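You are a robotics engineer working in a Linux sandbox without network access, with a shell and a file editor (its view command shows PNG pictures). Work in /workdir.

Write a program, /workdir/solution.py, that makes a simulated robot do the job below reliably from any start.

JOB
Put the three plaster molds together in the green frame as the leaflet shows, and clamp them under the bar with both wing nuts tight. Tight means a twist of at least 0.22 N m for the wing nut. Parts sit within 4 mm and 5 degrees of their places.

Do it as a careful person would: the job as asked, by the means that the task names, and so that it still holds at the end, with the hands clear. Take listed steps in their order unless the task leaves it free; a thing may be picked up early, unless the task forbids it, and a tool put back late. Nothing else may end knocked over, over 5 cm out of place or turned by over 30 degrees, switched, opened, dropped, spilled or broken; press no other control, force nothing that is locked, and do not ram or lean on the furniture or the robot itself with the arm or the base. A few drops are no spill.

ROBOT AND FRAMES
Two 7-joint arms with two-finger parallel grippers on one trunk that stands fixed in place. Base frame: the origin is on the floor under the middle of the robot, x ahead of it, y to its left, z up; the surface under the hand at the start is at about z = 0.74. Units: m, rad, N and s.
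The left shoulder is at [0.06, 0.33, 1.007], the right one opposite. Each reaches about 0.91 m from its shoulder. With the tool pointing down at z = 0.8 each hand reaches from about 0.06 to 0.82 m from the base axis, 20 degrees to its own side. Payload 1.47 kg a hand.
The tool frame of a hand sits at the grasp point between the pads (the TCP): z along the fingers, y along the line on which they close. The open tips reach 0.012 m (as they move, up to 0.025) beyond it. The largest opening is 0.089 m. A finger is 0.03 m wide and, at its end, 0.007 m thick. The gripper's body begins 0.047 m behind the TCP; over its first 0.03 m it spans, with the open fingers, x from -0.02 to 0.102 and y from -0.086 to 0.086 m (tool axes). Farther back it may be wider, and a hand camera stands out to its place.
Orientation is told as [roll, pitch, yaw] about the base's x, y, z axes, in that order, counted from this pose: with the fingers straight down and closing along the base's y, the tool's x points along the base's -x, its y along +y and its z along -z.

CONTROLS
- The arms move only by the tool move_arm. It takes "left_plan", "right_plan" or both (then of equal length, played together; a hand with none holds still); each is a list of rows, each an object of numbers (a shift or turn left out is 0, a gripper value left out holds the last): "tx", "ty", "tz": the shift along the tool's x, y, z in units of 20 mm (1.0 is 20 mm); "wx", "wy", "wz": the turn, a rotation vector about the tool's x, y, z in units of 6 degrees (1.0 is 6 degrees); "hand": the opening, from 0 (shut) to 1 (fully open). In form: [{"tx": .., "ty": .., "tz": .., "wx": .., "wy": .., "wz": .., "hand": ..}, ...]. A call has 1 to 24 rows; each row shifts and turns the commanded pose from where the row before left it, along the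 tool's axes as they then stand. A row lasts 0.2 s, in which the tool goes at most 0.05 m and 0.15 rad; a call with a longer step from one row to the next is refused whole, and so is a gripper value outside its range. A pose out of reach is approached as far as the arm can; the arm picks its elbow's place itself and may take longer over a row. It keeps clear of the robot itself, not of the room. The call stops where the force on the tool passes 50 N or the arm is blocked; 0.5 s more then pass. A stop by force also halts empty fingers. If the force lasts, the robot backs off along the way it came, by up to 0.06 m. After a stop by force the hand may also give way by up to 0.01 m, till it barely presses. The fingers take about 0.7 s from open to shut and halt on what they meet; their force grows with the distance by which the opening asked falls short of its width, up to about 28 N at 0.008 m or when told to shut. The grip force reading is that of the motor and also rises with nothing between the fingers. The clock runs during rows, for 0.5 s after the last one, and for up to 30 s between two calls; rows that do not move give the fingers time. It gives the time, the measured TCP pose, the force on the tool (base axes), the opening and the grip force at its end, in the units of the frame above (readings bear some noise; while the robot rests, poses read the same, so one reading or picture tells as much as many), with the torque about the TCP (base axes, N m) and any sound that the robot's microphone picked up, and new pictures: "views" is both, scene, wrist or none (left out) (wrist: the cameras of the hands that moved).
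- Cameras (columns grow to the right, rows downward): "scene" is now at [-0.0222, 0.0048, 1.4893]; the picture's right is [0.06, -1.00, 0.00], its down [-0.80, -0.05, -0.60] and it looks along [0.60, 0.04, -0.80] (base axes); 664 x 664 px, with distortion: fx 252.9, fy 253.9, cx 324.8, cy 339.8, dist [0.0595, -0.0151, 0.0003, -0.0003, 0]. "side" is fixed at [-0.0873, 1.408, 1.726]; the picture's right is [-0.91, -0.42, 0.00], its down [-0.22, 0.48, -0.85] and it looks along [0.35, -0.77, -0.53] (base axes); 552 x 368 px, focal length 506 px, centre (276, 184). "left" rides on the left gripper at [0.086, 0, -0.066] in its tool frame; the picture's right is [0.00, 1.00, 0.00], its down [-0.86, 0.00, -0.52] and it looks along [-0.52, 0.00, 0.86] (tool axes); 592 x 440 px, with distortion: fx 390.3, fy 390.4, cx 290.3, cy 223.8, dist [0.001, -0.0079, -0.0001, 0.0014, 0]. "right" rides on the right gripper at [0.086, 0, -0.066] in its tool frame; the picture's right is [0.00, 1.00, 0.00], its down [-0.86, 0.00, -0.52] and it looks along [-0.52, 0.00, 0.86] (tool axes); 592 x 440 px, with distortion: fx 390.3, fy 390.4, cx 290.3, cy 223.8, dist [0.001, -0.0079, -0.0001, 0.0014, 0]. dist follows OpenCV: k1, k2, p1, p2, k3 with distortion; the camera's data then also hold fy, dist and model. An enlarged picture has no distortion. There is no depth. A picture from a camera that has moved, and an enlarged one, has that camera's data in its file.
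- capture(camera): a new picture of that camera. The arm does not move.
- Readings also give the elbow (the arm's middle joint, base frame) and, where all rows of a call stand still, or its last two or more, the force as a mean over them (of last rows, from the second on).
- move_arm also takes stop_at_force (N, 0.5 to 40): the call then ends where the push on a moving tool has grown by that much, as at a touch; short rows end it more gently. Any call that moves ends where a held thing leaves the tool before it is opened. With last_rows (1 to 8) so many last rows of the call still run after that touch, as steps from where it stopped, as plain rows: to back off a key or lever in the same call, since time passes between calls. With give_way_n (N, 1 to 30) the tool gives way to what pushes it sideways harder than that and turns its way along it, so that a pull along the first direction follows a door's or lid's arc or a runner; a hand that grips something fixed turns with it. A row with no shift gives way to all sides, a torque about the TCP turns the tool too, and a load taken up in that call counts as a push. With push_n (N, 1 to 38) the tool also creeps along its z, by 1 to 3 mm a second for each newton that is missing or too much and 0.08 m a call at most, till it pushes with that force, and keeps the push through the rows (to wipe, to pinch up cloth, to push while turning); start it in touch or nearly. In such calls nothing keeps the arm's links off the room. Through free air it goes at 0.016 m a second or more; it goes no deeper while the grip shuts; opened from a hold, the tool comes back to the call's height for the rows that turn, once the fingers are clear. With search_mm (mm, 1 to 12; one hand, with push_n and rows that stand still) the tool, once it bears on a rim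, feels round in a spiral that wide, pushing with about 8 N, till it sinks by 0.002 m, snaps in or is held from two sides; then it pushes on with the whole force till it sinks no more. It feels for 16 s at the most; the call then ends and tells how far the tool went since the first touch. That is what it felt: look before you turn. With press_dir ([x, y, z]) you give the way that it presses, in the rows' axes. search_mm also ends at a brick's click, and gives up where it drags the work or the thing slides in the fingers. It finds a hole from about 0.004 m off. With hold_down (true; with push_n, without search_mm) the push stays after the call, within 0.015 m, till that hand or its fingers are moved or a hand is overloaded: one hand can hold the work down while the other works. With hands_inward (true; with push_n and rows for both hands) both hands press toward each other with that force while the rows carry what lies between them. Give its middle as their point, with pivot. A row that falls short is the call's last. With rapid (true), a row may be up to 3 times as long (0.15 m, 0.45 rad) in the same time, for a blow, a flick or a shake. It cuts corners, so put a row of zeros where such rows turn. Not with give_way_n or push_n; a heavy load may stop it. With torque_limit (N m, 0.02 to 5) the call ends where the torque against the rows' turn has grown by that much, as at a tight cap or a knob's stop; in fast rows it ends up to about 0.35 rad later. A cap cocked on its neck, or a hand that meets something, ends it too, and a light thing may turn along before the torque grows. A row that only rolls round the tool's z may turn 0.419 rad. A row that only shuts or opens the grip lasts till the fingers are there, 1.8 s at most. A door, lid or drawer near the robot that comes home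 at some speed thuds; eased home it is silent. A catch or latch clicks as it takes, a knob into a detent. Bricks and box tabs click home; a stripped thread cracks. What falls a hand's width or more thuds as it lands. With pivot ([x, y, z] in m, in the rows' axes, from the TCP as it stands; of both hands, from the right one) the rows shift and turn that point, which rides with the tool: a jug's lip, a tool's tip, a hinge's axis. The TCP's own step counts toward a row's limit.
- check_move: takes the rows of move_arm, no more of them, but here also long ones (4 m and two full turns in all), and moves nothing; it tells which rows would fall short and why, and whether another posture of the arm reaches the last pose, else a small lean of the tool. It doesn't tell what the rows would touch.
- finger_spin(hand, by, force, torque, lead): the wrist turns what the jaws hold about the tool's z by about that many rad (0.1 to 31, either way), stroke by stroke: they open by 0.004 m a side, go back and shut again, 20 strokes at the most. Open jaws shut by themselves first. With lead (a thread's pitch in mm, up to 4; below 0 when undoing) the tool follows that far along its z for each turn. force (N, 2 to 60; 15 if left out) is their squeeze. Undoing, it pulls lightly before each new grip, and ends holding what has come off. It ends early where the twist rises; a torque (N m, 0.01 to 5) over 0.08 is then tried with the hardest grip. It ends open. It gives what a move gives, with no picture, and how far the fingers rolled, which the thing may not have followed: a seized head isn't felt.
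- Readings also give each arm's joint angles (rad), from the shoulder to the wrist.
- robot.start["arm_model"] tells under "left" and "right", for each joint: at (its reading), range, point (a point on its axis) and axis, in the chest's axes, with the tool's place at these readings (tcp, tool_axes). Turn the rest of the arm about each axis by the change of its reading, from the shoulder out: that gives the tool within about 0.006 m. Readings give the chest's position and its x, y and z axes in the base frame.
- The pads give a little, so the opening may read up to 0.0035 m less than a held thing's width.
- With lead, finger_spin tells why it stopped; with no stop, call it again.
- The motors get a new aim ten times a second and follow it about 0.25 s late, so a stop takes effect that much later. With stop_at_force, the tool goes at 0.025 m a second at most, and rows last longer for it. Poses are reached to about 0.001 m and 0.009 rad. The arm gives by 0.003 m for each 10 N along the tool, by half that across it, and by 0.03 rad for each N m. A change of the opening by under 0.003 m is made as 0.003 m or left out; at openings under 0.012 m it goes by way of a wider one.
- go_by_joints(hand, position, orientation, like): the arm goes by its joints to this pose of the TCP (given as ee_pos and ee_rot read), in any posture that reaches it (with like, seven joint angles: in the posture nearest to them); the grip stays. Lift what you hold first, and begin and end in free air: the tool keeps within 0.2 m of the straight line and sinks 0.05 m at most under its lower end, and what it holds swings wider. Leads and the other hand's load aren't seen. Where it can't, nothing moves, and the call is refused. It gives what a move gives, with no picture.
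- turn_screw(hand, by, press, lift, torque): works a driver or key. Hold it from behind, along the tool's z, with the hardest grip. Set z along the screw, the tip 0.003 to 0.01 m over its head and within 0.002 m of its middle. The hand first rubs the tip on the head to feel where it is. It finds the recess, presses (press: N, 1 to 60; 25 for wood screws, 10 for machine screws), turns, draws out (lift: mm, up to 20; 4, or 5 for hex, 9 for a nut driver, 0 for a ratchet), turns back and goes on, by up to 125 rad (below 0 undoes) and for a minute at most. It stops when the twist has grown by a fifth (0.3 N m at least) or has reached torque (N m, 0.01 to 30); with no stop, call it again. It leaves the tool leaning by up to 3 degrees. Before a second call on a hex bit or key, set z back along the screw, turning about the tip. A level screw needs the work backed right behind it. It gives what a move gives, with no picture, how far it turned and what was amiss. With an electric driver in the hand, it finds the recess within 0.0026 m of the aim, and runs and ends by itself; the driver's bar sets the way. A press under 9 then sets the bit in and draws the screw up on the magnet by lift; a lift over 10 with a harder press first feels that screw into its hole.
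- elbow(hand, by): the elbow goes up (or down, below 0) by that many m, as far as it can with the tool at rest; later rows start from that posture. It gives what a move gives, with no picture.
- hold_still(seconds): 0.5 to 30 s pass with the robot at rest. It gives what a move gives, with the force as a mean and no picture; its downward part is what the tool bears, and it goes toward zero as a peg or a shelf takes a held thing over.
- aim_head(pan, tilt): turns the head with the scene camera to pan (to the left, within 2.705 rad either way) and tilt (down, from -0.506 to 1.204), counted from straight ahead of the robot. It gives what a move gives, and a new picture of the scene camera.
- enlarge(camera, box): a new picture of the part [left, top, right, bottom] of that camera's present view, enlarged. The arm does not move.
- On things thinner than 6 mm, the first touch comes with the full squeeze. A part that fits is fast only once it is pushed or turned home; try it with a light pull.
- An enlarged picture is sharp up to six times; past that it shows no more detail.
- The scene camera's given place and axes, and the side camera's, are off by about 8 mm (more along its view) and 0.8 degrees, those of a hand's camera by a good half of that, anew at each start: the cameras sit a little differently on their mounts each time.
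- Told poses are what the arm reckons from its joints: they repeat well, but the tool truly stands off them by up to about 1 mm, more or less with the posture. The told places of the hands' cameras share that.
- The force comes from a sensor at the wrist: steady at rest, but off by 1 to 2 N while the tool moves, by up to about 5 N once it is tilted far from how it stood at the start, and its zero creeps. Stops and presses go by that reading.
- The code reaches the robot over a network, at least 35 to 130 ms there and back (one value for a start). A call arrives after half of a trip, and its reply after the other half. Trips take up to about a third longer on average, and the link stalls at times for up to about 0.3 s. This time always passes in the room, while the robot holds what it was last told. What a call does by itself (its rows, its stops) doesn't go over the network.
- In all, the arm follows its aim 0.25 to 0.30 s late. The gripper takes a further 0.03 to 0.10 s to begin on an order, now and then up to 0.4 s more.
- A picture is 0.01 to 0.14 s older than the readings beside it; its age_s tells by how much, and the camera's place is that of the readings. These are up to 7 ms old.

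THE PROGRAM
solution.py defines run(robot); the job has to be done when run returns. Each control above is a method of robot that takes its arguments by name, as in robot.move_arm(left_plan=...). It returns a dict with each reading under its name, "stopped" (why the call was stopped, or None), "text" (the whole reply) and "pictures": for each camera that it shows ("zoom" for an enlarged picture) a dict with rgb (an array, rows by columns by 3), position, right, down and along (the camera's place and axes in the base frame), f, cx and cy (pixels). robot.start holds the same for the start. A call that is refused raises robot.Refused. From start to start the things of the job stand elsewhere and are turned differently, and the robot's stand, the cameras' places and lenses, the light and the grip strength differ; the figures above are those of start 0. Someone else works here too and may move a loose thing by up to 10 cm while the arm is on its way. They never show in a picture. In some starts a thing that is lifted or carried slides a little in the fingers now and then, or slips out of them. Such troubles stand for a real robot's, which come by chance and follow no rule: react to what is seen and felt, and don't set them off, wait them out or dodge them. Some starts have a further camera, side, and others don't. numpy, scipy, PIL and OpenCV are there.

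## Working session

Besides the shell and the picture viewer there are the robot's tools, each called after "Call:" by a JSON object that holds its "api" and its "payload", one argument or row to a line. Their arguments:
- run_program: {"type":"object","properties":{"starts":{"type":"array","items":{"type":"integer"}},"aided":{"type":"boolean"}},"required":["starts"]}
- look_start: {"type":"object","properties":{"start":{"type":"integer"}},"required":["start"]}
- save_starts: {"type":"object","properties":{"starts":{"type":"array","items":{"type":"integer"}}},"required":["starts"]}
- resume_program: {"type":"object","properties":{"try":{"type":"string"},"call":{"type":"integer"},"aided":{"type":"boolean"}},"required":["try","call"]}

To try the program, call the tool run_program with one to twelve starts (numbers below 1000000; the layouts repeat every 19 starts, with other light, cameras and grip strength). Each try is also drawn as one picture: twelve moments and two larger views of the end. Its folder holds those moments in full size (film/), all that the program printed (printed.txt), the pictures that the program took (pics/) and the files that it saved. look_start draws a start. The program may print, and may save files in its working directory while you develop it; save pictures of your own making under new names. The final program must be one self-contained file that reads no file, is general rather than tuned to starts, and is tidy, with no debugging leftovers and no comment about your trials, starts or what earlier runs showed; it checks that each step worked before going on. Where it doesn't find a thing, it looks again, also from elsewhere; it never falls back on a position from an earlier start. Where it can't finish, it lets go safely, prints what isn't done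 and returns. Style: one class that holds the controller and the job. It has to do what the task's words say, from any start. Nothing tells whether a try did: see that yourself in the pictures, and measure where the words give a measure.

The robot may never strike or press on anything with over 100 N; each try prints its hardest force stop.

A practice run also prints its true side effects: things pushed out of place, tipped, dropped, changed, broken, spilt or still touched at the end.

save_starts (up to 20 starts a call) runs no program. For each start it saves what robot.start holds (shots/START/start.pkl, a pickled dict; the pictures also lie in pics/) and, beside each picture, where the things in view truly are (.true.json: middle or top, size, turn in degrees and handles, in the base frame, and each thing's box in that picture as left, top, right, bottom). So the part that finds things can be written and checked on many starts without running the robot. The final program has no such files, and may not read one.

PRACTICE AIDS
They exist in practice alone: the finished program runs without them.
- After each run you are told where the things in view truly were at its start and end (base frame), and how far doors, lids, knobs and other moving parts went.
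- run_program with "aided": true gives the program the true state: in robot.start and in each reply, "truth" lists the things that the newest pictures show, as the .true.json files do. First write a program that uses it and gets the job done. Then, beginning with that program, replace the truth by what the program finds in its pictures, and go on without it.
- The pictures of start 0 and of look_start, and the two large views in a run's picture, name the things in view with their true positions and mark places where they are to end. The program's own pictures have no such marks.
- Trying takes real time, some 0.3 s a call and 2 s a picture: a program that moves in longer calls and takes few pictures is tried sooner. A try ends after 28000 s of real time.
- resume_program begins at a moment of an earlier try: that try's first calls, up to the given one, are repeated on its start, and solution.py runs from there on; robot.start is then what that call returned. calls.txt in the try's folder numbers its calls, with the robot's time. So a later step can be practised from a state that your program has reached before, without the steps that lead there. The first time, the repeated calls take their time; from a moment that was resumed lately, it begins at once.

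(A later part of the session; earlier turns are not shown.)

```bash
cd /workdir/dev; cat vis.py
```

```text
from geo import *
from parts import *
# ---------------------------------------------------------------- pictures

GAMMA = 2.2
SWELL = 0.5 * MM  # bright parts seem a little large, and so a little high
MAP = np.stack(np.meshgrid(np.arange(0.12, 0.95, 0.003), np.arange(-0.75, 0.75, 0.003), 0.0), -1)[:, :, 0]


def finger_tip(width):
    """How far the finger tips reach beyond the TCP at an opening."""
    return np.sqrt(0.055 ** 2 - (width / 2 - 0.00894) ** 2) - 0.03004


def fingers_shape(width):
    """The fingers in the tool's frame, a little larger than life."""
    inner, tip = width / 2 / MM - 1, finger_tip(width) / MM + 1.5
    solids = [block(-16.5, 16.5, s * inner, s * (inner + 10), tip - 43, tip) for s in (-1, 1)]
    solids += [np.r_[rect(-11, 11, s * inner, s * (inner + 15), tip - 10),
                     rect(-11, 11, s * inner, s * (inner + 22), tip - 60)] for s in (-1, 1)]
    return shape(solids, [])


def tints_of(image):
    """Maps (0 to 255) of the things' colours, judged against the wood of board and table."""
    light = np.log(image + 4)
    red, yellow, lit = light[..., 0] - light[..., 1], light[..., 1] - light[..., 2], light[..., 1]
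    wood = (red > 0.05) & (red < 0.4) & (yellow > 0.12) & (lit > 3.7)
    usual = [np.median(m[wood]) for m in (red, yellow, lit)] if wood.mean() > 0.05 else (0.22, 0.26, 4.6)
    red, yellow, lit = red - usual[0], yellow - usual[1], lit - usual[2]
    cool = np.clip((-0.06 - yellow) / 0.08, 0, 1) * (lit > -0.6)
    pink = np.clip((red - 0.45 * yellow - 0.04) / 0.06, 0, 1)
    white = np.clip((-0.02 - yellow) / 0.04, 0, 1) * np.clip((lit - 0.1) / 0.2, 0, 1)
    maps = {"green": (red < -0.27) & (yellow > -0.35), "pink": cool * pink,
            "pale": np.maximum(cool, white) * (1 - pink) * (red > -0.3),
            "yellow": (yellow > 0.1) & (lit > 0.1) & (red < 0.25), "orange": (red > 0.3) & (yellow > 0.1)}
    return {name: (255 * m).astype(np.uint8) for name, m in maps.items()}


def make_view(picture, hand=None, tool=None, width=0.0):
    """A picture without distortion, with its camera's told pose."""
    rgb, f = picture["rgb"], picture["f"]
    lens = np.array([[f, 0, picture["cx"]], [0, f, picture["cy"]], [0, 0, 1]])
    if picture.get("dist") is not None:
        true = lens * [[1, 1, 1], [1, picture["fy"] / f, 1], [1, 1, 1]]
        rgb = cv2.undistort(np.ascontiguousarray(rgb), true, np.array(picture["dist"]), None, lens)
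    axes = Rotation.from_matrix(np.c_[picture["right"], picture["down"], picture["along"]])
    told = pose(axes.as_matrix(), picture["position"])
    fingers = [Record(body=fingers_shape(width), pose=tool)] if hand else []
    image = cv2.GaussianBlur(rgb.astype(np.float32) ** GAMMA, (0, 0), 0.8) ** (1 / GAMMA)
    return Record(image=image, tints=tints_of(image), f=f, centre=lens[:2, 2] - 0.5, hand=hand,
                  size=np.array(rgb.shape[1::-1]), told=told, pose=told, fingers=fingers)


def reduced(view, by):
    """The view with so many times fewer pixels each way."""
    image = cv2.resize(view.image, None, fx=1 / by, fy=1 / by, interpolation=cv2.INTER_AREA)
    return Record(**dict(vars(view), image=image, f=view.f / by, centre=(view.centre + 0.5) / by - 0.5,
                         size=view.size // by))


def project(view, points):
    """Pixels of points (base frame), and whether they are within the picture."""
    local = (points - view.pose[:3, 3]) @ view.pose[:3, :3]
    pixels = view.f * local[..., :2] / np.maximum(local[..., 2:], 0.01) + view.centre
    within = (pixels > 4) & (pixels < view.size - 5)
    return pixels, (local[..., 2] > 0.01) & within[..., 0] & within[..., 1]


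def in_sight(view, points, blockers):
    """Which points are in the picture and hidden neither by the fingers nor by the blockers."""
    seen, eye = project(view, points)[1], view.pose[:3, 3]
    blockers = view.fingers + [item for item in blockers if item.kind != "board"]
    middles = np.array([item.pose[:3, 3] - eye for item in blockers]).reshape(-1, 3)
    misses = (middles ** 2).sum(1)[:, None] - (middles @ unit(points - eye).T) ** 2
    for item, miss in zip(blockers, misses):
        near = seen & (miss < item.body.radius ** 2)
        if near.any():
            back = inverse(item.pose)
            seen[near] = ~hidden(item.body, moved(back, points[near]), moved(back, eye))
    return seen


def edges_in(view, item, scene):
    """A thing's visible edge points: in the base frame, as pixels, their normals in the picture, and
    which are shaded."""
    points, tangents, shaded = seen_edges(item.body, moved(inverse(item.pose), view.pose[:3, 3]))
    points, tangents = moved(item.pose, points), tangents @ item.pose[:3, :3].T
    keep = in_sight(view, points, but(scene, item))
    keep &= np.abs((tangents * unit(points - view.pose[:3, 3])).sum(1)) < 0.93
    points, tangents = points[keep], tangents[keep]
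    pixels = project(view, points)[0]
    run = unit(project(view, points + 0.1 * MM * tangents)[0] - pixels)
    return points, pixels, np.c_[-run[:, 1], run[:, 0]], shaded[keep]


def sample(image, pixels):
    pixels = pixels.astype(np.float32)
    return cv2.remap(image, pixels[..., 0], pixels[..., 1], cv2.INTER_LINEAR, borderMode=cv2.BORDER_REPLICATE)


def edge_offsets(view, pixels, normals, shaded, reach):
    """For each point, how far along its normal the picture's likeliest edge lies, and its trust (0 to 1).
    With a long reach, the points first vote on a shift that they share."""
    steps = np.arange(-reach - 2, reach + 3)
    line = pixels[:, None] + steps[:, None] * normals[:, None]
    run = normals[:, None, ::-1] * (1, -1)
    profile = sum(sample(view.image, line + k * run) for k in (-1.5, 0, 1.5)) / 3
    contrast = np.linalg.norm(profile[:, 3:-1] - profile[:, 1:-3], axis=2) / 2
    light = profile ** GAMMA
    slope = np.linalg.norm(light[:, 2:] - light[:, :-2], axis=2)
    before, here, after = slope[:, :-2], slope[:, 1:-1], slope[:, 2:]
    offset = steps[2:-2] + 0.5 * (before - after) / np.minimum(before - 2 * here + after, -1e-6)
    trust = np.where((here > before) & (here >= after) & (contrast > 2.0), np.minimum(contrast / 8, 1), 0.0)
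    trust[shaded[:, None] & (profile[:, 3:-1, 1] > profile[:, 1:-3, 1])] = 0.0
    each, shared = np.arange(len(pixels)), 0.0
    if reach > 7:
        shifts = np.array([(u, v) for u in steps for v in steps if np.hypot(u, v) < reach])
        votes = cv2.GaussianBlur(trust * np.sqrt(contrast), (7, 1), 1.3)
        tally = votes[each, np.rint(shifts @ normals.T).astype(int) + reach].sum(1)
        shared = normals @ shifts[tally.argmax(), :, None]
    trust = trust / (1 + (3.5 * (offset - shared) / min(reach, 7)) ** 2)
    best = each, trust.argmax(1)
    return np.where(trust[best] > 0, offset[best], 0.0), trust[best]


# ---------------------------------------------------------------- fitting

def stiffness(sigmas, axes=np.eye(3)):
    """The weight of a guess whose errors along and about the axes are given in mm and degrees."""
    both = np.kron(np.eye(2), axes)
    return both @ np.diag((np.array(sigmas) * np.repeat([MM, np.pi / 180], 3)) ** -2) @ both.T


FLAT = stiffness([20, 20, 1, 0.1, 0.1, 5])
SLIDING = stiffness([30, 30, 0.01, 0.001, 0.001, 5])
RESTING = stiffness([4, 4, 2, 3, 3, 4])
LEVEL = stiffness([4, 4, 2, 0.001, 0.001, 5])
CLOSE_REACHES = (10, 8, 6, 5, 4, 3)


def adjust(views, loose, scene, reaches, sway=0.0, mounts=None):
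    """Moves the loose things, given as (thing, stiffness), until their edges lie on those of the
    pictures. Each camera may sway by about so many mm; given mounts are calibrated too."""
    guesses, sways = [item.pose for item, _ in loose], [np.eye(4)] * len(views)
    hands, bases = list(mounts or ()), [view.pose for view in views]
    size = 6 * (len(loose) + len(views) + len(hands))
    for reach in reaches:
        normal, pull = np.zeros((size, size)), np.zeros(size)
        for v, view in enumerate(views):
            cameras = [len(loose) + v] + ([len(loose) + len(views) + hands.index(view.hand)] if hands else [])
            for k, (item, _) in enumerate(loose):
                edges = [edges_in(view, part, scene) for part in [item] + item.riders]
                points, pixels, normals, shaded = (np.concatenate(column) for column in zip(*edges))
                if len(points) < 12:
                    continue
                offset, trust = edge_offsets(view, pixels, normals, shaded, reach)
                weight = 0.3 * trust ** 2
                local = moved(inverse(view.pose), points)
                push = view.f / local[:, 2:] * np.c_[normals, -(normals * local[:, :2]).sum(1) / local[:, 2]]
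                camera, push = -np.c_[push, np.cross(local, push)], push @ view.pose[:3, :3].T
                jacobian = np.c_[push, np.cross(points - item.pose[:3, 3], push), np.tile(camera, len(cameras))]
                at = np.add.outer(6 * np.array([k] + cameras), np.arange(6)).ravel()
                normal[np.ix_(at, at)] += jacobian.T @ (jacobian * weight[:, None])
                pull[at] += jacobian.T @ (weight * offset)
        priors = [(offset_of(item.pose, guess), stiff) for (item, stiff), guess in zip(loose, guesses)]
        priors += [(to_twist(s), stiffness(np.repeat([sway, sway / 8], 3) + 1e-4)) for s in sways]
        priors += [(to_twist(mounts[hand]), stiffness(np.repeat([7, 0.6], 3))) for hand in hands]
        for k, (offset, stiff) in enumerate(priors):
            normal[6 * k:6 * k + 6, 6 * k:6 * k + 6] += stiff
            pull[6 * k:6 * k + 6] -= stiff @ offset
        steps = iter(np.linalg.solve(normal, pull).reshape(-1, 6))
        for item, _ in loose:
            set_pose(item, nudged(item.pose, next(steps)))
        sways = [s @ from_twist(next(steps)) for s in sways]
        for hand in hands:
            mounts[hand] = mounts[hand] @ from_twist(next(steps))
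        for view, base, s in zip(views, bases, sways):
            view.pose = (view.told @ mounts[view.hand] if hands else base) @ s


def rate(views, item, scene):
    """How well the pictures bear a thing out: the shares of its edges and of its colour that
    they show, and the length of edge (m) that is in sight."""
    hits, colours, tint = [np.zeros(0)], [np.zeros(0)], KINDS[item.kind].tint
    for view in views:
        points, pixels, normals, shaded = edges_in(view, item, scene)
        if len(points) >= 12:
            slack = max(0.8, 0.6 * MM * view.f / np.linalg.norm(item.pose[:3, 3] - view.pose[:3, 3]))
            offset, trust = edge_offsets(view, pixels, normals, shaded, min(7, int(3 * slack) + 2))
            hits.append(np.minimum(3 * trust, 1) * np.exp(-0.5 * (offset / slack) ** 2))
            inward = pixels + 3 * unit(pixels.mean(0) - pixels)
            colours.append(sample(view.tints[tint], inward[None])[0] / 255 if tint else np.ones(1))
    hits, colours = np.concatenate(hits), np.concatenate(colours)
    return Record(edges=hits.sum() / (len(hits) + 1), colour=colours.sum() / (len(colours) + 1),
                  length=len(hits) * item.body.step)


def merit(item):
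    return (item.rating.edges - 0.3) * item.rating.length


def refined(views, kind, place, scene, stiff=stiffness([10, 10, 6, 8, 8, 8]), reaches=(9, 7, 6, 4, 3, 3)):
    """A thing fitted to the pictures from a rough pose, with its rating."""
    item = thing(kind, place)
    adjust(views, [(item, stiff)], scene, reaches)
    item.rating = rate(views, item, scene)
    return item


def slid(views, place, rise):
    """A pose raised along the line of sight, unless that is near level, so that it looks much the same."""
    sight = unit(sum(unit(place[:3, 3] - view.pose[:3, 3]) * (project(view, place[:3, 3])[1] + 0.01) for view in views))
    return shift(*rise * sight[:2] * sight[2] / max(sight[2] ** 2, 0.1), rise) @ place


def floor_gaps(body, place, scene):
    """How far each level that a thing may lie on, over the board or beside it, is over its bottom."""
    board = scene[1]
    beyond = (np.abs(moved(inverse(board.pose), place[:3, 3])) - board.body.high)[:2].max()
    levels = FLOORS if abs(beyond) < body.radius else FLOORS[:1] if beyond > 0 else FLOORS[1:]
    return levels - lowest(body, place)


def floor_gap(body, place, scene):
    return min(floor_gaps(body, place, scene), key=abs)


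def likeliest_rest(views, nut, scene):
    """A nut is too small to show its tilt well: it is tried on each of the rests that it is near."""
    best, least = nut.pose, rate(views, nut, scene).edges - 0.04
    for rest, spin in product(KINDS["nut"].rests, KINDS["nut"].spins):
        way = nut.pose @ inverse(rest @ spin)
        yaw = np.degrees(np.arctan2(way[1, 0] - way[0, 1], way[0, 0] + way[1, 1]))
        place = shift(*nut.pose[:3, 3]) @ turn("z", yaw) @ rest @ spin
        if apart(place, nut.pose)[1] < 40:
            place = slid(views, place, floor_gap(nut.body, place, scene))
            fit = refined(views, "nut", place, scene, LEVEL, (12, 9, 7, 5, 4, 3))
            if fit.rating.edges > least:
                best, least = fit.pose, fit.rating.edges
    return best


def settle(views, item, scene):
    """Levels a thing that seems nearly level, and sets it on the floor that it is near: heights are
    known better than they are seen."""
    upwards, others = item.pose[2, :3], but(scene, item)
    item.pose = slid(views, item.pose, max(0.0, floor_gaps(item.body, item.pose, scene)[0] - 0.002))
    if item.kind == "nut":
        item.pose = likeliest_rest(views, item, others)
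    elif np.abs(item.body.corners @ (upwards - np.rint(upwards))).max() < 1.7 * MM:
        item.pose = item.pose @ pose(Rotation.align_vectors([upwards], [np.rint(upwards)])[0].as_matrix())
        adjust(views, [(item, LEVEL)], others, (7, 5, 4, 3))
    gap = floor_gap(item.body, item.pose, scene)
    if -0.0045 < gap < 0.003:
        item.pose = slid(views, item.pose, gap)


# ---------------------------------------------------------------- searching

# Kinds of one colour and size, with their middle's height, their patch's radius and its least strength.
GROUPS = {("collar",): (0.013, 0.013, 0.35), ("foot", "half"): (0.023, 0.013, 0.35), ("nut",): (0.008, 0.008, 0.15)}


def outline_mask(view, items):
    mask = np.zeros(view.size[::-1], np.uint8)
    for item in items:
        for solid in item.body.solids:
            hull = cv2.convexHull(project(view, moved(item.pose, solid))[0].clip(-2000, 3000).astype(np.int32))
            cv2.fillConvexPoly(mask, hull, 1)
            cv2.polylines(mask, [hull], True, 1, 30 if item.body.radius > 0.3 else 6)
    return mask


def colour_map(views, tint, height, scene):
    """Over MAP at that height: the share of the views that show a colour clear of the scene's things."""
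    total = 0.0
    for view in views:
        clear = 1 - outline_mask(view, view.fingers + [item for item in scene if item.kind != "board"])
        layers = cv2.merge([clear * view.tints[tint], 255 * clear])
        pixels, inside = project(view, MAP + height * UP)
< truncated lines 282-350 >
...body.radius


def right_way_round(views, item, scene):
    """A half turned end for end has nearly the same edges: the best of its four ways."""
    flips = [turn(axis, 180) for axis in "xyz"] if item.kind == "half" else []
    return max([item] + [refined(views, "half", item.pose @ flip, scene) for flip in flips], key=merit)


def right_way_along(views, bar, scene):
    """The bar slid along its length has nearly the same edges: its place, or one that is clearly better."""
    trials = [thing("bar", bar.pose @ shift(x)) for x in np.arange(-0.13, 0.131, 0.002)]
    for trial in trials:
        trial.rating = rate(views, trial, scene)
    other = refined(views, "bar", max(trials, key=merit).pose, scene)
    return other if other.rating.edges > bar.rating.edges + 0.04 else bar


def recognise(views, kinds, spot, floor, scene, span=0.03):
    """The thing on a floor near a spot that the pictures bear out best, or None if they don't show the spot."""
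    views = [view for view in views if in_sight(view, spot[None], scene)[0]]
    views = sorted(views, key=lambda view: np.linalg.norm(project(view, spot)[0] - view.centre + (0, 40)))[:5]
    floors = floor + np.array([-0.012, -0.006, 0.0])
    found = []
    for stage in range(0 if not views else 3 if "nut" in kinds else 4):
        for kind in kinds:
            places = search(views[:3], kind, spot, attitudes(kind, stage), span, floors, scene)
            found += [refined(views, kind, place, scene) for place in distinct(kind, places, 3, 25)]
        if max(found, key=merit).rating.edges > 0.68:
            break
    return right_way_round(views, max(found, key=merit), scene) if found else None


def strongest(votes, blur, tried):
    """The place and strength of the strongest patch in a colour map, away from the spots tried."""
    votes = cv2.GaussianBlur(votes, (0, 0), blur / 0.003)
    for spot in tried:
        votes[np.linalg.norm(MAP[..., :2] - spot[:2], axis=2) < 0.035] = 0.0
    at = np.unravel_index(votes.argmax(), votes.shape)
    return MAP[at], votes[at]


def lacking(scene, kinds):
    return [kind for kind in kinds if sum(item.kind == kind for item in scene) < KINDS[kind].count]


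def next_spot(views, kinds, floor, area, known, tried):
    """The untried spot on a floor where the colour of some kinds shows most, clear of the known things;
    None if it shows only faintly."""
    height, blur, faint = GROUPS[kinds]
    spot, strength = strongest(colour_map(views, KINDS[kinds[0]].tint, floor + height, known) * area, blur, tried)
    return spot + (floor + height) * UP if strength > faint else None


def find_parts(views, scene, allowed):
    """Adds to the scene the lacking small parts that the pictures show on the allowed part of MAP:
    first the plain ones, then doubtful ones, then those on other things."""
    over_frame = (np.abs(moved(inverse(scene[0].pose), MAP)[..., :2]) < (0.18, 0.07)).all(2)
    passes = [(0.62, False, BOARD, allowed), (0.48, False, BOARD, allowed), (0.55, True, BOARD, allowed)]
    passes += [(0.58, True, floor, allowed & over_frame) for floor in FLOORS[3:]]
    for (least, on_others, floor, area), kinds in product(passes, GROUPS):
        tried, tint = [], KINDS[kinds[0]].tint
        while lacking(scene, kinds) and len(tried) < (4 if floor == BOARD else 2):
            known = [item for item in scene if not on_others or KINDS[item.kind].tint == tint]
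            spot = next_spot(views, kinds, floor, area, known, tried)
            if spot is None:
                break
            item = recognise(views, lacking(scene, kinds), spot, floor, scene)
            if item and is_convincing(item, least) and is_vacant(item, scene):
                settle(views, item, scene)
                scene.append(item)
            else:
                tried.append(spot)


def is_vacant(item, scene):
    """Whether no known thing lies where a new one is thought to be."""
    core = moved(item.pose, 0.6 * item.body.corners)
    return not any(apart(item.pose, other.pose)[0] < 0.015
                   or (clearance(other.body, moved(inverse(other.pose), core))
                       < (0.015 if other.kind == "leaflet" else 0)).mean() > 0.2
                   for other in scene if other.kind != "board")


def find_large(views, kind, spot, yaws, span, scene, floor=BOARD):
    """A large thing that stands upright near a spot, turned by one of the yaws."""
    views = [view for view in views if in_sight(view, spot[None], [])[0]]
    views.sort(key=lambda view: np.linalg.norm(project(view, spot)[0] - view.centre))
    rotations = [turn("z", yaw) for yaw in yaws]
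    for part in (1, 0.4, 0.2):
        place = search(views[:4], kind, spot, rotations, part * span, [floor], scene)[0]
        spot = place[:3, 3]
    return thing(kind, place)


def patch_of(views, tint, scene):
    """The cells of MAP in the strongest large patch of a colour; None if there is none."""
    votes = colour_map(views, tint, 0.765, scene)
    spot, strength = strongest(votes, 0.03, [])
    patches = cv2.connectedComponents((cv2.GaussianBlur(votes, (0, 0), 3) > 0.35).astype(np.uint8))[1]
    near = (np.linalg.norm(MAP - spot, axis=2) < 0.03) & (patches > 0)
    return MAP[patches == np.bincount(patches[near]).argmax()] if strength > 0.2 and near.any() else None


def find_by_colour(views, kind, scene):
    """The frame or the bar, from the patch of its colour; None if there is none."""
    cells = patch_of(views, KINDS[kind].tint, scene)
    if cells is None:
        return None
    axis = np.linalg.svd(cells - cells.mean(0), full_matrices=False)[2][0]
    yaw = np.degrees(np.arctan2(axis[1], axis[0])) % 180 - 180
    return find_large(views, kind, cells.mean(0) + 0.765 * UP, yaw + np.arange(-8, 9, 2), 0.06, scene)


def find_leaflet(views, frame):
    """The leaflet behind the frame, from its white lower margin."""
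    pale = colour_map(views, "pale", TABLE, []).astype(np.float32)
    strip = np.mgrid[-240:241:6, -15:16:6, :1].reshape(3, -1).T * MM
    weights = np.where((np.abs(strip[:, 0]) < 0.213) & (strip[:, 1] > 0), 1.0, -1.0)
    spots = moved(frame.pose, np.mgrid[-180:181:6, 90:320:4, -11:-10].reshape(3, -1).T * MM)
    places = []
    for yaw in heading(frame.pose) + np.arange(-30, 31, 1.5):
        cells = (spots[:, None] + moved(turn("z", yaw), strip) - MAP[0, 0])[..., :2] / 0.003
        scores = sample(pale, cells) @ weights
        places.append((scores.max(), shift(*spots[scores.argmax()]) @ turn("z", yaw)))
    return thing("leaflet", max(places, key=lambda place: place[0])[1])


def find_setting(views, overview, mounts):
    """Calibrates the hands' cameras, and gives frame, board, leaflet and bar; nothing without the frame."""
    frame = find_by_colour(views, "frame", [])
    if frame is None:
        return []
    leaflet, yaws = find_leaflet(views, frame), heading(frame.pose) + np.arange(-10, 11, 2)
    bar = find_by_colour(views, "bar", [frame, leaflet])
    scene = [frame, leaflet] + [bar] * (bar is not None)
    adjust(views, [(item, FLAT) for item in but(scene, leaflet)], scene, (20, 16, 12, 10, 7, 5, 4), 0.5, mounts)
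    adjust(views, [(leaflet, SLIDING)], scene, (12, 10, 7, 5))
    boards = [find_large(some, "board", frame.pose[:3, 3], yaws, 0.15, scene, TABLE) for some in ([overview], views)]
    boards = [thing("board", board.pose @ shift(x)) for board in boards for x in (0.0, -0.025, 0.025)]
    for board in boards:
        adjust(views, [(board, SLIDING)], scene, (24, 24, 16, 16, 10, 7, 5))
    return [frame, max(boards, key=lambda board: rate(views, board, scene).edges)] + scene[1:]


def find_rag(views):
    """The orange rag as an obstacle, in a list that is empty if there is none."""
    cells = patch_of(views, "orange", [])
    if cells is None:
        return []
    middle = cells.mean(0)
    solid = np.r_[cells - middle, 0.7 * (cells - middle) + 0.08 * UP] / MM
    return [Record(body=shape([solid[ConvexHull(solid).vertices]], []), pose=shift(*middle + TABLE * UP))]


def open_ground(scene):
    """The part of MAP where parts may lie: on the table around the board, but not at the leaflet."""
    by_board, by_leaflet = (moved(inverse(item.pose), MAP) for item in scene[1:3])
    on_table = (np.abs(by_board[..., 0]) < 0.58) & (by_board[..., 1] > -0.2)
    return on_table & ((np.abs(by_leaflet[..., 0]) > 0.24) | (by_leaflet[..., 1] < -0.03))


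def refit(views, item, scene):
    """The fit of a known thing to views from afar; a loose block that fits poorly may have tipped over."""
    others = but(scene, item)
    fit = refined(views, item.kind, item.pose, others, RESTING)
    if item.kind == "nut":
        return refined(views, "nut", likeliest_rest(views, fit, others), others, LEVEL, (3,))
    if item.kind == "bar":
        return right_way_along(views, fit, others) if item.slot is None else fit
    if item.slot is None and 0.4 < fit.rating.edges < 0.62:
        other = recognise(views, [item.kind], fit.pose[:3, 3], BOARD, others, 0.02)
        if other and is_convincing(other, 0.62) and is_vacant(other, others):
            return other
    return fit


def follow_thing(view, item, scene, stiff, nudges=()):
    """The best fit of a thing to a close view, from its pose and, if need be, from the nudged ones."""
    fits, others = [], but(scene, item)
    for guess in [item.pose] + [nudge @ item.pose for nudge in nudges]:
        rough = thing(item.kind, guess)
        adjust([reduced(view, 3)], [(rough, stiff)], others, (12, 9, 6, 4))
        fits += [refined([view], item.kind, place, others, stiff, CLOSE_REACHES) for place in (guess, rough.pose)]
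        if max(fits, key=merit).rating.edges > 0.8:
            break
    return max(fits, key=merit)


def follow_held(view, item, scene, tool, width, play):
    """The fit of a thing in the fingers, where it may slide and swing, and wobble by some degrees. Shut
    fingers hide too much of a nut for a wide search. A change in height is trusted only if it is clear,
    a rise the least; a nut is too small to show one."""
    if width < 0.006:
        fit = refined([view], item.kind, item.pose, but(scene, item),
                      stiffness([3, 1, 1, play, 4, play], tool[:3, :3]), CLOSE_REACHES)
    else:
        tips = tool @ shift(z=finger_tip(width) - 0.008)
        slips = [tips @ slip @ inverse(tips) for slip in (shift(z=0.008), turn("y", 14), turn("y", -14))]
        fit = follow_thing(view, item, scene, stiffness([5, 1, 5, play, 8, play], tool[:3, :3]), slips)
    rise = fit.pose[2, 3] - item.pose[2, 3] - SWELL
    fit.dz = rise + SWELL  #DBG
    doubt = 1.0 if item.kind == "nut" else np.exp(-(rise / MM / (3.5 if rise > 0 else 1.6)) ** 2)
    fit.pose = slid([view], fit.pose, -SWELL - doubt * rise)
    return fit


def tippings(item):
    """The ways in which a block may have tipped, with one side on a rim."""
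    base = item.pose @ shift(z=item.body.low[2])
    return [base @ shift(z=0.002) @ turn(axis, angle) @ inverse(base) for axis in "xy" for angle in (-7, 7)]


def follow_resting(view, item, scene):
    """The fit of a thing at rest; a nut may have tipped over, and the bar have slid."""
    others = but(scene, item)
    fit = follow_thing(view, item, scene, RESTING, tippings(item) if item.kind != "nut" else ())
    if item.kind == "nut":
        fit = refined([view], "nut", likeliest_rest([view], fit, others), others, LEVEL, (3,))
        floor = lowest(item.body, item.pose) + floor_gap(item.body, item.pose, scene)
        if fit.rating.edges < 0.68:
            other = recognise([view], ["nut"], item.pose[:3, 3], max(floor, BOARD), others, 0.02)
            better = other and is_convincing(other, fit.rating.edges + 0.04) and is_vacant(other, others)
            fit = other if better else fit
    elif item.kind == "bar":
        fit = right_way_along([view], fit, others)
    z = fit.pose[2, 3]  #DBG
    settle([view], fit, others)
    fit.dz = z - fit.pose[2, 3]  #DBG
    return fit


def fit_askew(views, nut, scene):
    """The fit of a nut to close views from several sides, whichever way it leans."""
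    turns = [from_twist(np.r_[0, 0, 0, np.radians(angles)]) for angles in product(range(-45, 46, 15), repeat=3)
             if np.linalg.norm(angles) < 50]
    floors, others = lowest(nut.body, nut.pose) + np.arange(-8, 9) * MM, but(scene, nut)
    rotations = [way @ pose(nut.pose[:3, :3]) for way in turns]
    found = search(views, "nut", nut.pose[:3, 3], rotations, 0.008, floors, others)
    fits = [thing("nut", place) for place in distinct("nut", found, 8, 18)]
    for fit in fits:
        swayed = [Record(**vars(view)) for view in views]
        adjust(swayed, [(fit, stiffness([5, 5, 5, 12, 12, 12]))], others, (9, 7, 6, 5, 4, 3, 3), 0.5)
        fit.rating = rate(swayed, fit, others)
    return max(fits, key=merit)


def follow_level(view, nut, scene):
    """The fit of a nut whose height and tilt are known."""
    fit = follow_thing(view, nut, scene, LEVEL)
    fit.dz = fit.pose[2, 3] - nut.pose[2, 3]  #DBG
    fit.pose = slid([view], fit.pose, nut.pose[2, 3] - fit.pose[2, 3])
    return fit


def follow_neighbour(view, item, scene):
    """Fits a resting thing anew if the view shows it well; gives whether it may still be there."""
    if rate([view], item, scene).length < 6 * item.body.radius:
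        return True
    fit = refined([view], item.kind, item.pose, but(scene, item), stiffness([2, 2, 2, 1.5, 1.5, 3]))
    if fit.rating.edges < 0.55 and item.slot is not None:
        LOG("  neighbour first", show(fit))  #DBG
        fit = max(fit, follow_thing(view, item, scene, RESTING, tippings(item)), key=merit)
    if fit.rating.edges > 0.55:
        item.pose = fit.pose
        settle([view], item, scene)
    if fit.rating.edges < 0.45: LOG("  neighbour", show(fit))  #DBG
    return fit.rating.edges > 0.33


def frame_share(views, frame, scene):
    """The share of the edges of the frame and its riders that the views bear out, and the length in sight."""
    ratings = [rate(views, item, scene) for item in [frame] + frame.riders]
    length = sum(rating.length for rating in ratings)
    return sum(rating.edges * rating.length for rating in ratings) / (length + MM), length


def follow_frame(views, frame, scene, anchor):
    """Fits the frame and its riders anew, the nearer to the anchor the better; gives their share."""
    fits = []
    for x, y in ((0, 0), (2.5, 0), (-2.5, 0), (0, 2.5), (0, -2.5)):
        set_pose(frame, anchor @ shift(x * MM, y * MM))
        reaches = (7, 5, 4, 3) if x or y else (9, 5, 4, 3)
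        adjust(views, [(frame, stiffness([2, 2, 0.01, 0.001, 0.001, 0.3]))], scene, reaches)
        fits.append((frame_share(views, frame, scene)[0] - (apart(frame.pose, anchor)[0] / 0.01) ** 2, frame.pose))
        if fits[-1][0] > 0.65:
            break
    set_pose(frame, max(fits, key=lambda fit: fit[0])[1])
    LOG("  frame", round(fits[0][0], 2), round(frame_share(views, frame, scene)[0], 2), show(frame))  #DBG
    return frame_share(views, frame, scene)[0]
```

```bash
cd /workdir/dev; sed -n 278,354p vis.py; cat data.py; sed -n 215,300p job.py
```

```text
    for view in views:
        clear = 1 - outline_mask(view, view.fingers + [item for item in scene if item.kind != "board"])
        layers = cv2.merge([clear * view.tints[tint], 255 * clear])
        pixels, inside = project(view, MAP + height * UP)
        total = total + sample(layers, pixels) * inside[..., None] / 255
    return total[..., 0] / (total[..., 1] + 0.3)


def edge_fields(view, middle, scale, half):
    """Around a pixel, rescaled: for each of 8 directions, how near (0 to 100) an edge runs that way."""
    warp = np.c_[scale * np.eye(2), half - scale * middle]
    image = cv2.GaussianBlur(view.image, (0, 0), 0.6 / scale) if scale < 0.6 else view.image
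    patch = cv2.warpAffine(image, warp, (2 * half, 2 * half), borderMode=cv2.BORDER_REPLICATE)
    dx, dy = cv2.Sobel(patch, cv2.CV_32F, 1, 0), cv2.Sobel(patch, cv2.CV_32F, 0, 1)
    gain = 4 * max(1.0, scale)
    edges = cv2.Canny((gain * dx).astype(np.int16), (gain * dy).astype(np.int16), 60, 120, L2gradient=True)
    way = np.arctan2(2 * (dx * dy).sum(2), (dx * dx - dy * dy).sum(2)) * 4 / np.pi
    gaps = [cv2.distanceTransform(((edges == 0) | (np.abs((way - k + 4) % 8 - 4) > 0.9)).astype(np.uint8),
                                  cv2.DIST_L2, 3) for k in range(8)]
    return (100 / (1 + np.minimum(gaps, 99) ** 2 / 5)).astype(np.uint8)


def search(views, kind, spot, rotations, span, floors, scene):
    """For each rotation the best place of a thing near a spot, by its edges; best first."""
    body = KINDS[kind].body
    grain = 0.3 * MM + body.radius / 65
    steps = np.arange(-span, span + grain, 1.5 * grain)
    shifts = np.stack(np.meshgrid(steps, steps, np.array(floors) - floors[0]), -1).reshape(-1, 3)
    trials = [thing(kind, set_on(body, rotation, *spot[:2], floors[0])) for rotation in rotations]
    scores, centre = np.zeros((len(trials), len(shifts))), trials[0].pose[:3, 3]
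    for view in views:
        middle = project(view, centre)[0]
        scale = moved(inverse(view.pose), centre)[2] / view.f / grain
        slides = np.rint(scale * (project(view, centre + shifts)[0] - middle)).astype(int)
        wide, half = np.abs(slides).max(), int(1.4 * body.radius / grain)
        windows = sliding_window_view(edge_fields(view, middle, scale, half + wide), (2 * wide + 1,) * 2, (1, 2))
        for k, trial in enumerate(trials):
            _, pixels, normals, _ = edges_in(view, trial, scene)
            at = np.rint(scale * (pixels - middle) + half).astype(int).clip(0, 2 * half - 1)
            way = np.rint(np.arctan2(normals[:, 1], normals[:, 0]) * 8 / np.pi).astype(int) % 8
            total = windows[way[::2], at[::2, 1], at[::2, 0]].sum(0, dtype=np.uint16)
            scores[k] += total[slides[:, 1] + wide, slides[:, 0] + wide] / 50 - 0.4 * len(at)
    return [shift(*shifts[scores[k].argmax()]) @ trials[k].pose for k in np.argsort(-scores.max(1), kind="stable")]


def attitudes(kind, stage):
    """The rotations to try: first upright, then on the other faces, then leaning on something, then any."""
    known = KINDS[kind]
    leans = [turn("z", -a) @ turn("x", 16) @ turn("z", a) for a in range(0, 360 // len(known.spins), 45)]
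    rests = (known.rests[:known.usual], known.rests[known.usual:],
             [lean @ rest for lean in leans for rest in known.rests[:known.usual]],
             [turn("xy", (a, b)) for a in range(0, 360, 30) for b in (-60, -30, 0, 30, 60)])[stage]
    step = np.degrees(4 * MM / known.body.radius + 0.04) * (1 + (stage > 2))
    return [turn("z", yaw) @ rest for rest in rests
            for yaw in np.arange(0, 360 / len(known.spins) if abs(rest[2, 2]) > 0.999 else 360, step)]


def alike(kind, a, b, distance, degrees):
    """Whether two poses of a thing look the same, within so much."""
    return any((np.array(apart(a @ spin, b)) < (distance, degrees)).all() for spin in KINDS[kind].spins)


def distinct(kind, places, count, degrees):
    """The first so many of the places that differ in attitude."""
    kept = []
    for place in places:
        if len(kept) < count and not any(alike(kind, place, other, 1.0, degrees) for other in kept):
            kept.append(place)
    return kept


def is_convincing(item, least):
    return item.rating.edges > least and item.rating.colour > 0.35 and item.rating.length > 6 * item.body.radius


def right_way_round(views, item, scene):
    """A half turned end for end has nearly the same edges: the best of its four ways."""
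import sys,json,glob,pickle,time
sys.path.insert(0,'/workdir/dev')
from vis import *
from kin import *
from PIL import Image
cv2.setNumThreads(1)
np.set_printoptions(suppress=True,precision=2,linewidth=160)
CAM=pose(Rotation.from_matrix(np.array([[0,1,0],[-0.8561,0,-0.5167],[-0.5167,0,0.8561]]).T).as_matrix(),(0.086,0,-0.066))
def load(f,width=0.0888):
    j=json.load(open(f[:-4]+'.json')); j['rgb']=np.array(Image.open(f).convert('RGB'))
    hand='left' if 'left' in f else 'right' if 'right' in f else None
    told=pose(Rotation.from_matrix(np.c_[j['right'],j['down'],j['along']]).as_matrix(),j['position'])
    v=make_view(j,hand,told@inverse(CAM),width); v.name=f; return v
RUNS={int(d.split('start')[1]):d for d in glob.glob('/workdir/runs/01[012]_start*')}
def survey(s): return [load(f) for f in sorted(glob.glob(RUNS[s]+'/pics/*.png')) if '/000_' not in f and 'scene' not in f]
KIND={'mold frame':'frame','clamp bar':'bar','mold foot':'foot','mold half':'half','mold collar':'collar','wing nut':'nut'}
def truth(s):
    th={}
    for c in ['scene','left','right','side']:
        try: d=json.load(open(f'/workdir/shots/{s%19}/pics/000_{c}.true.json'))
        except: continue
        for t in d['things']: th[(t['name'],tuple(t['centre']))]=t
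    out=[(KIND[t['name']],np.array(t['centre']),t['yaw'],t['tilt']) for t in th.values() if t['name'] in KIND]
    bar=[o for o in out if o[0]=='bar'][0]
    return [o for o in out if o[0]!='frame']+[('frame',bar[1]+(0.12,0,-0.009),-90,0)]
def overlay(v,things,sc=1,col=(255,0,0)):
    im=cv2.resize(np.clip(v.image,0,255).astype(np.uint8),None,fx=sc,fy=sc,interpolation=cv2.INTER_CUBIC)
    for t in things:
        for u in (edges_in(v,t,things)[1]+0.5)*sc-0.5:
            cv2.circle(im,(int(u[0]*16),int(u[1]*16)),10,col,-1,cv2.LINE_AA,4)
    return im
def tile(ims,out,cols=4,maxw=1900):
    h=max(i.shape[0] for i in ims); w=max(i.shape[1] for i in ims)
    ims=[np.pad(i,((0,h-i.shape[0]),(0,w-i.shape[1]),(0,0))) for i in ims]
    while len(ims)%cols: ims.append(ims[0]*0)
    M=Image.fromarray(np.vstack([np.hstack(ims[i:i+cols]) for i in range(0,len(ims),cols)]))
    if M.width>maxw: M=M.resize((maxw,int(M.height*maxw/M.width)),Image.LANCZOS)
    M.save(out)
def crop(v,things,p,r=0.05,size=300,dots=True):
    u=project(v,np.array(p))[0]; d=np.linalg.norm(v.pose[:3,3]-p); rp=v.f*r/d; sc=size/2/rp
    A=np.array([[sc,0,size/2-sc*u[0]],[0,sc,size/2-sc*u[1]]]); im=cv2.warpAffine(np.clip(v.image,0,255).astype(np.uint8),A,(size,size),flags=cv2.INTER_CUBIC)
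    for t in things if dots else ():
        for q in edges_in(v,t,things)[1]@A[:,:2].T+A[:,2]:
            cv2.circle(im,(int(q[0]*16),int(q[1]*16)),12,(255,0,0),-1,cv2.LINE_AA,4)
    return im
def show(t): return f"{t.kind:6} {t.pose[:3,3]*1000} yaw {np.degrees(np.arctan2(t.pose[1,0],t.pose[0,0])):.1f} up {t.pose[2,:3]} tilt {np.degrees(np.arccos(np.clip(t.pose[2,2],-1,1))):.1f}"
import builtins
builtins.LOG=lambda *a: None
builtins.SAVE=lambda *a: None
builtins.show=show
import re
def glances(run):
    """(name, view, scene, subject, log line) for the saved glances of a run."""
    pics=[(f[:-5]+'.png',json.load(open(f))) for f in glob.glob(run+'/pics/*.json') if re.search(r'_(left|right)\.json',f)]
    pics.sort(key=lambda p:int(p[0].split('/')[-1].split('_')[0]))
    L=open(run+'/log.txt').read().split('\n'); out={}; k=0
    for i,l in enumerate(L):
        if l.startswith('  saved'):
            n=l.split()[1]; told,vp,fp,th=pickle.load(open(f'{run}/{n}.pkl','rb'))
            while np.linalg.norm(np.array(pics[k][1]['position'])-told[:3,3])>1e-4: k+=1
            line=[x for x in L[max(0,i-4):i] if x.startswith('  glance')][-1]; p=np.array(eval(re.search(r'\[.*?\]',line).group()))/1000
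            out[n]=Record(file=pics[k][0],vp=vp,fp=fp,th=th,subject=int(np.argmin([np.linalg.norm(q[:3,3]-p) for _,q in th])),line=line); k+=1
    return out
def open_glance(g,width=0.06):
    v=load(g.file,width); v.pose=g.vp; v.fingers[0].pose=g.fp
    sc=[thing(k,p) for k,p in g.th]
    return v,sc,sc[g.subject]

    def track_frame(self, views, least):
        """Follows the frame if the views show the least length of its edges; gives the share that they bear
        out, else 1. The anchor, where the frame is mostly seen, goes a part of the way."""
        if frame_share(views, self.frame, self.scene)[1] < least:
            return 1.0
        share = follow_frame(views, self.frame, self.scene, self.anchor)
        if share > 0.45:
            self.anchor = nudged(self.anchor, 0.2 * offset_of(self.frame.pose, self.anchor))
        return share

    def revise(self, views, allowed):
        """Follows what the views still show, forgets what they don't, and adds what is lacking."""
        found = self.track_frame(views, 0.5) < 0.45 and find_by_colour(views, "frame", [])
        if found:
            set_pose(self.frame, found.pose)
            adjust(views, [(self.frame, SLIDING)], self.scene, (16, 12, 9))
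            if follow_frame(views, self.frame, self.scene, self.frame.pose) > 0.52:
                self.anchor = self.frame.pose
            set_pose(self.frame, self.anchor)
        for item in [item for item in self.parts() if not self.is_fast(item)]:
            fit = refit(views, item, self.scene)
            if fit.rating.length > 5 * item.body.radius:
                LOG("  revise", show(fit))  #DBG
                item.pose = fit.pose
                settle(views, item, self.scene)
                if fit.rating.edges < (0.42 if fit.rating.colour > 0.3 and item.kind != "nut" else 0.55):
                    self.forget(item)
        count = len(self.scene)  #DBG
        if lacking(self.scene, ["bar"]):
            bar = find_by_colour(views, "bar", self.scene)
            bar = bar and refined(views, "bar", bar.pose, self.scene)
            self.scene += [bar] if bar and bar.rating.edges > 0.45 else []
        for _, kind, places in self.open_slots():
            for slot in places:
                if lacking(self.scene, [kind]):
                    fit = refined(views, kind, self.frame.pose @ slot, self.scene, RESTING)
                    self.scene += [fit] if is_convincing(fit, 0.56) and is_vacant(fit, self.scene) else []
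        find_parts(views, self.scene, allowed)
        for item in self.scene[count:]: LOG("  found", show(item))  #DBG
        self.take_stock()

    def inspect(self, spot, stations):
        LOG("LOOK FOR" if stations is INSPECTION else "LOOK NEARER", spot.round(3), lacking(self.scene, KINDS), "t", self.reply["t"])  #DBG
        near = np.linalg.norm(MAP[..., :2] - spot[:2], axis=2) < 0.2
        self.revise(self.tour("left" if spot[1] > 0 else "right", spot, stations), open_ground(self.scene) & near)

    def look_for(self, spot):
        """Looks around a spot where something is amiss, and farther if a part is still lacking."""
        self.inspect(spot, INSPECTION)
        if len(self.scene) < self.seen:
            self.survey()
        self.seen = len(self.scene)

    def study_nuts(self):
        """Looks from several sides at the loose nuts that may be leaning on something."""
        for nut in but(self.parts(), *self.frame.riders):
            if nut.kind == "nut" and nut.pose is not nut.studied and lies_by_a_step(self.site(nut), nut):
                views = self.tour("left" if nut.pose[1, 3] > 0 else "right", nut.pose[:3, 3], CLOSE_UP)
                views = [view for view in views if in_sight(view, nut.pose[None, :3, 3], but(self.scene, nut))[0]]
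                fit = fit_askew(views, nut, self.scene) if len(views) > 1 else None
                LOG("STUDY", len(views), show(nut, False), "->", fit and show(fit, False), fit and round(fit.rating.edges, 2), "t", self.reply["t"])  #DBG
                if fit and fit.rating.edges > 0.5:
                    nut.pose = nut.studied = fit.pose
                for view in views: LOG("  glance", "study", show(nut, False), "e0 c0 l0"); SAVE(view, self.scene)  #DBG

    def glance(self, hand, item):
        """Fits a part, and what is near it, to a new picture; gives whether that shows them as expected."""
        view = self.view(hand)
        expected = item.pose  #DBG
        by_frame = (np.abs(moved(inverse(self.frame.pose), item.pose[:3, 3])[:2]) < (0.27, 0.16)).all()
        frame_seen = not by_frame or self.track_frame([view], 0.12 if self.load else 0.5) > 0.33
        screwed = item.kind == "nut" and item.slot is not None
        if screwed or item.pose is item.studied:
            fit = follow_level(view, item, self.scene)
        elif self.load:
            fit = follow_held(view, item, self.scene, self.tool(hand), self.load.width, self.load.play)
        else:
            fit = follow_resting(view, item, self.scene)
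        LOG("  glance", "held" if self.load else "", show(fit, False), "e%.2f c%.2f l%.2f" % (fit.rating.edges, fit.rating.colour, fit.rating.length), "moved", (offset_of(fit.pose, expected) * np.repeat([1000, 57.3], 3)).round(1), "dz", round(1000 * fit.dz, 1))  #DBG
        seen = (frame_seen or screwed) and fit.rating.edges > (0.5 if item.kind == "nut" else 0.4)
        if seen:
            item.pose = fit.pose
        for other in but(self.parts(), item):
            if seen and apart(other.pose, item.pose)[0] < 0.1 and not self.is_fast(other):
                seen = follow_neighbour(view, other, self.scene) or other.slot is None
```

```bash
cd /workdir/dev; ls /workdir/runs/044_start128/pics | head -40; cat /workdir/runs/044_start128/printed.txt | head -40; ls /tmp/set | wc -l; ls /workdir/shots 2>/dev/null | wc -l
```

```text
000_left.json
000_left.png
000_right.json
000_right.png
000_scene.json
000_scene.png
000_side.json
000_side.png
010_scene.json
010_scene.png
015_left.json
015_left.png
018_left.json
018_left.png
020_left.json
020_left.png
023_left.json
023_left.png
025_left.json
025_left.png
028_left.json
028_left.png
035_right.json
035_right.png
038_right.json
038_right.png
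040_right.json
040_right.png
043_right.json
043_right.png
045_right.json
045_right.png
048_right.json
048_right.png
054_right.json
054_right.png
056_right.json
056_right.png
059_right.json
059_right.png
A collar wasn't gripped; trying anew.
A collar wasn't gripped; trying anew.
A collar wasn't gripped; trying anew.
A collar wasn't gripped; trying anew.
A collar wasn't gripped; trying anew.
A collar wasn't gripped; trying anew.
A collar wasn't gripped; trying anew.
A collar wasn't gripped; trying anew.
A collar wasn't gripped; trying anew.
A collar wasn't gripped; trying anew.
A collar wasn't gripped; trying anew.
A collar wasn't gripped; trying anew.
A collar wasn't gripped; trying anew.
Stopped, as no way was found to go on with the collars. Not done: collars, bar, wing nuts, tightening.
53
19
```

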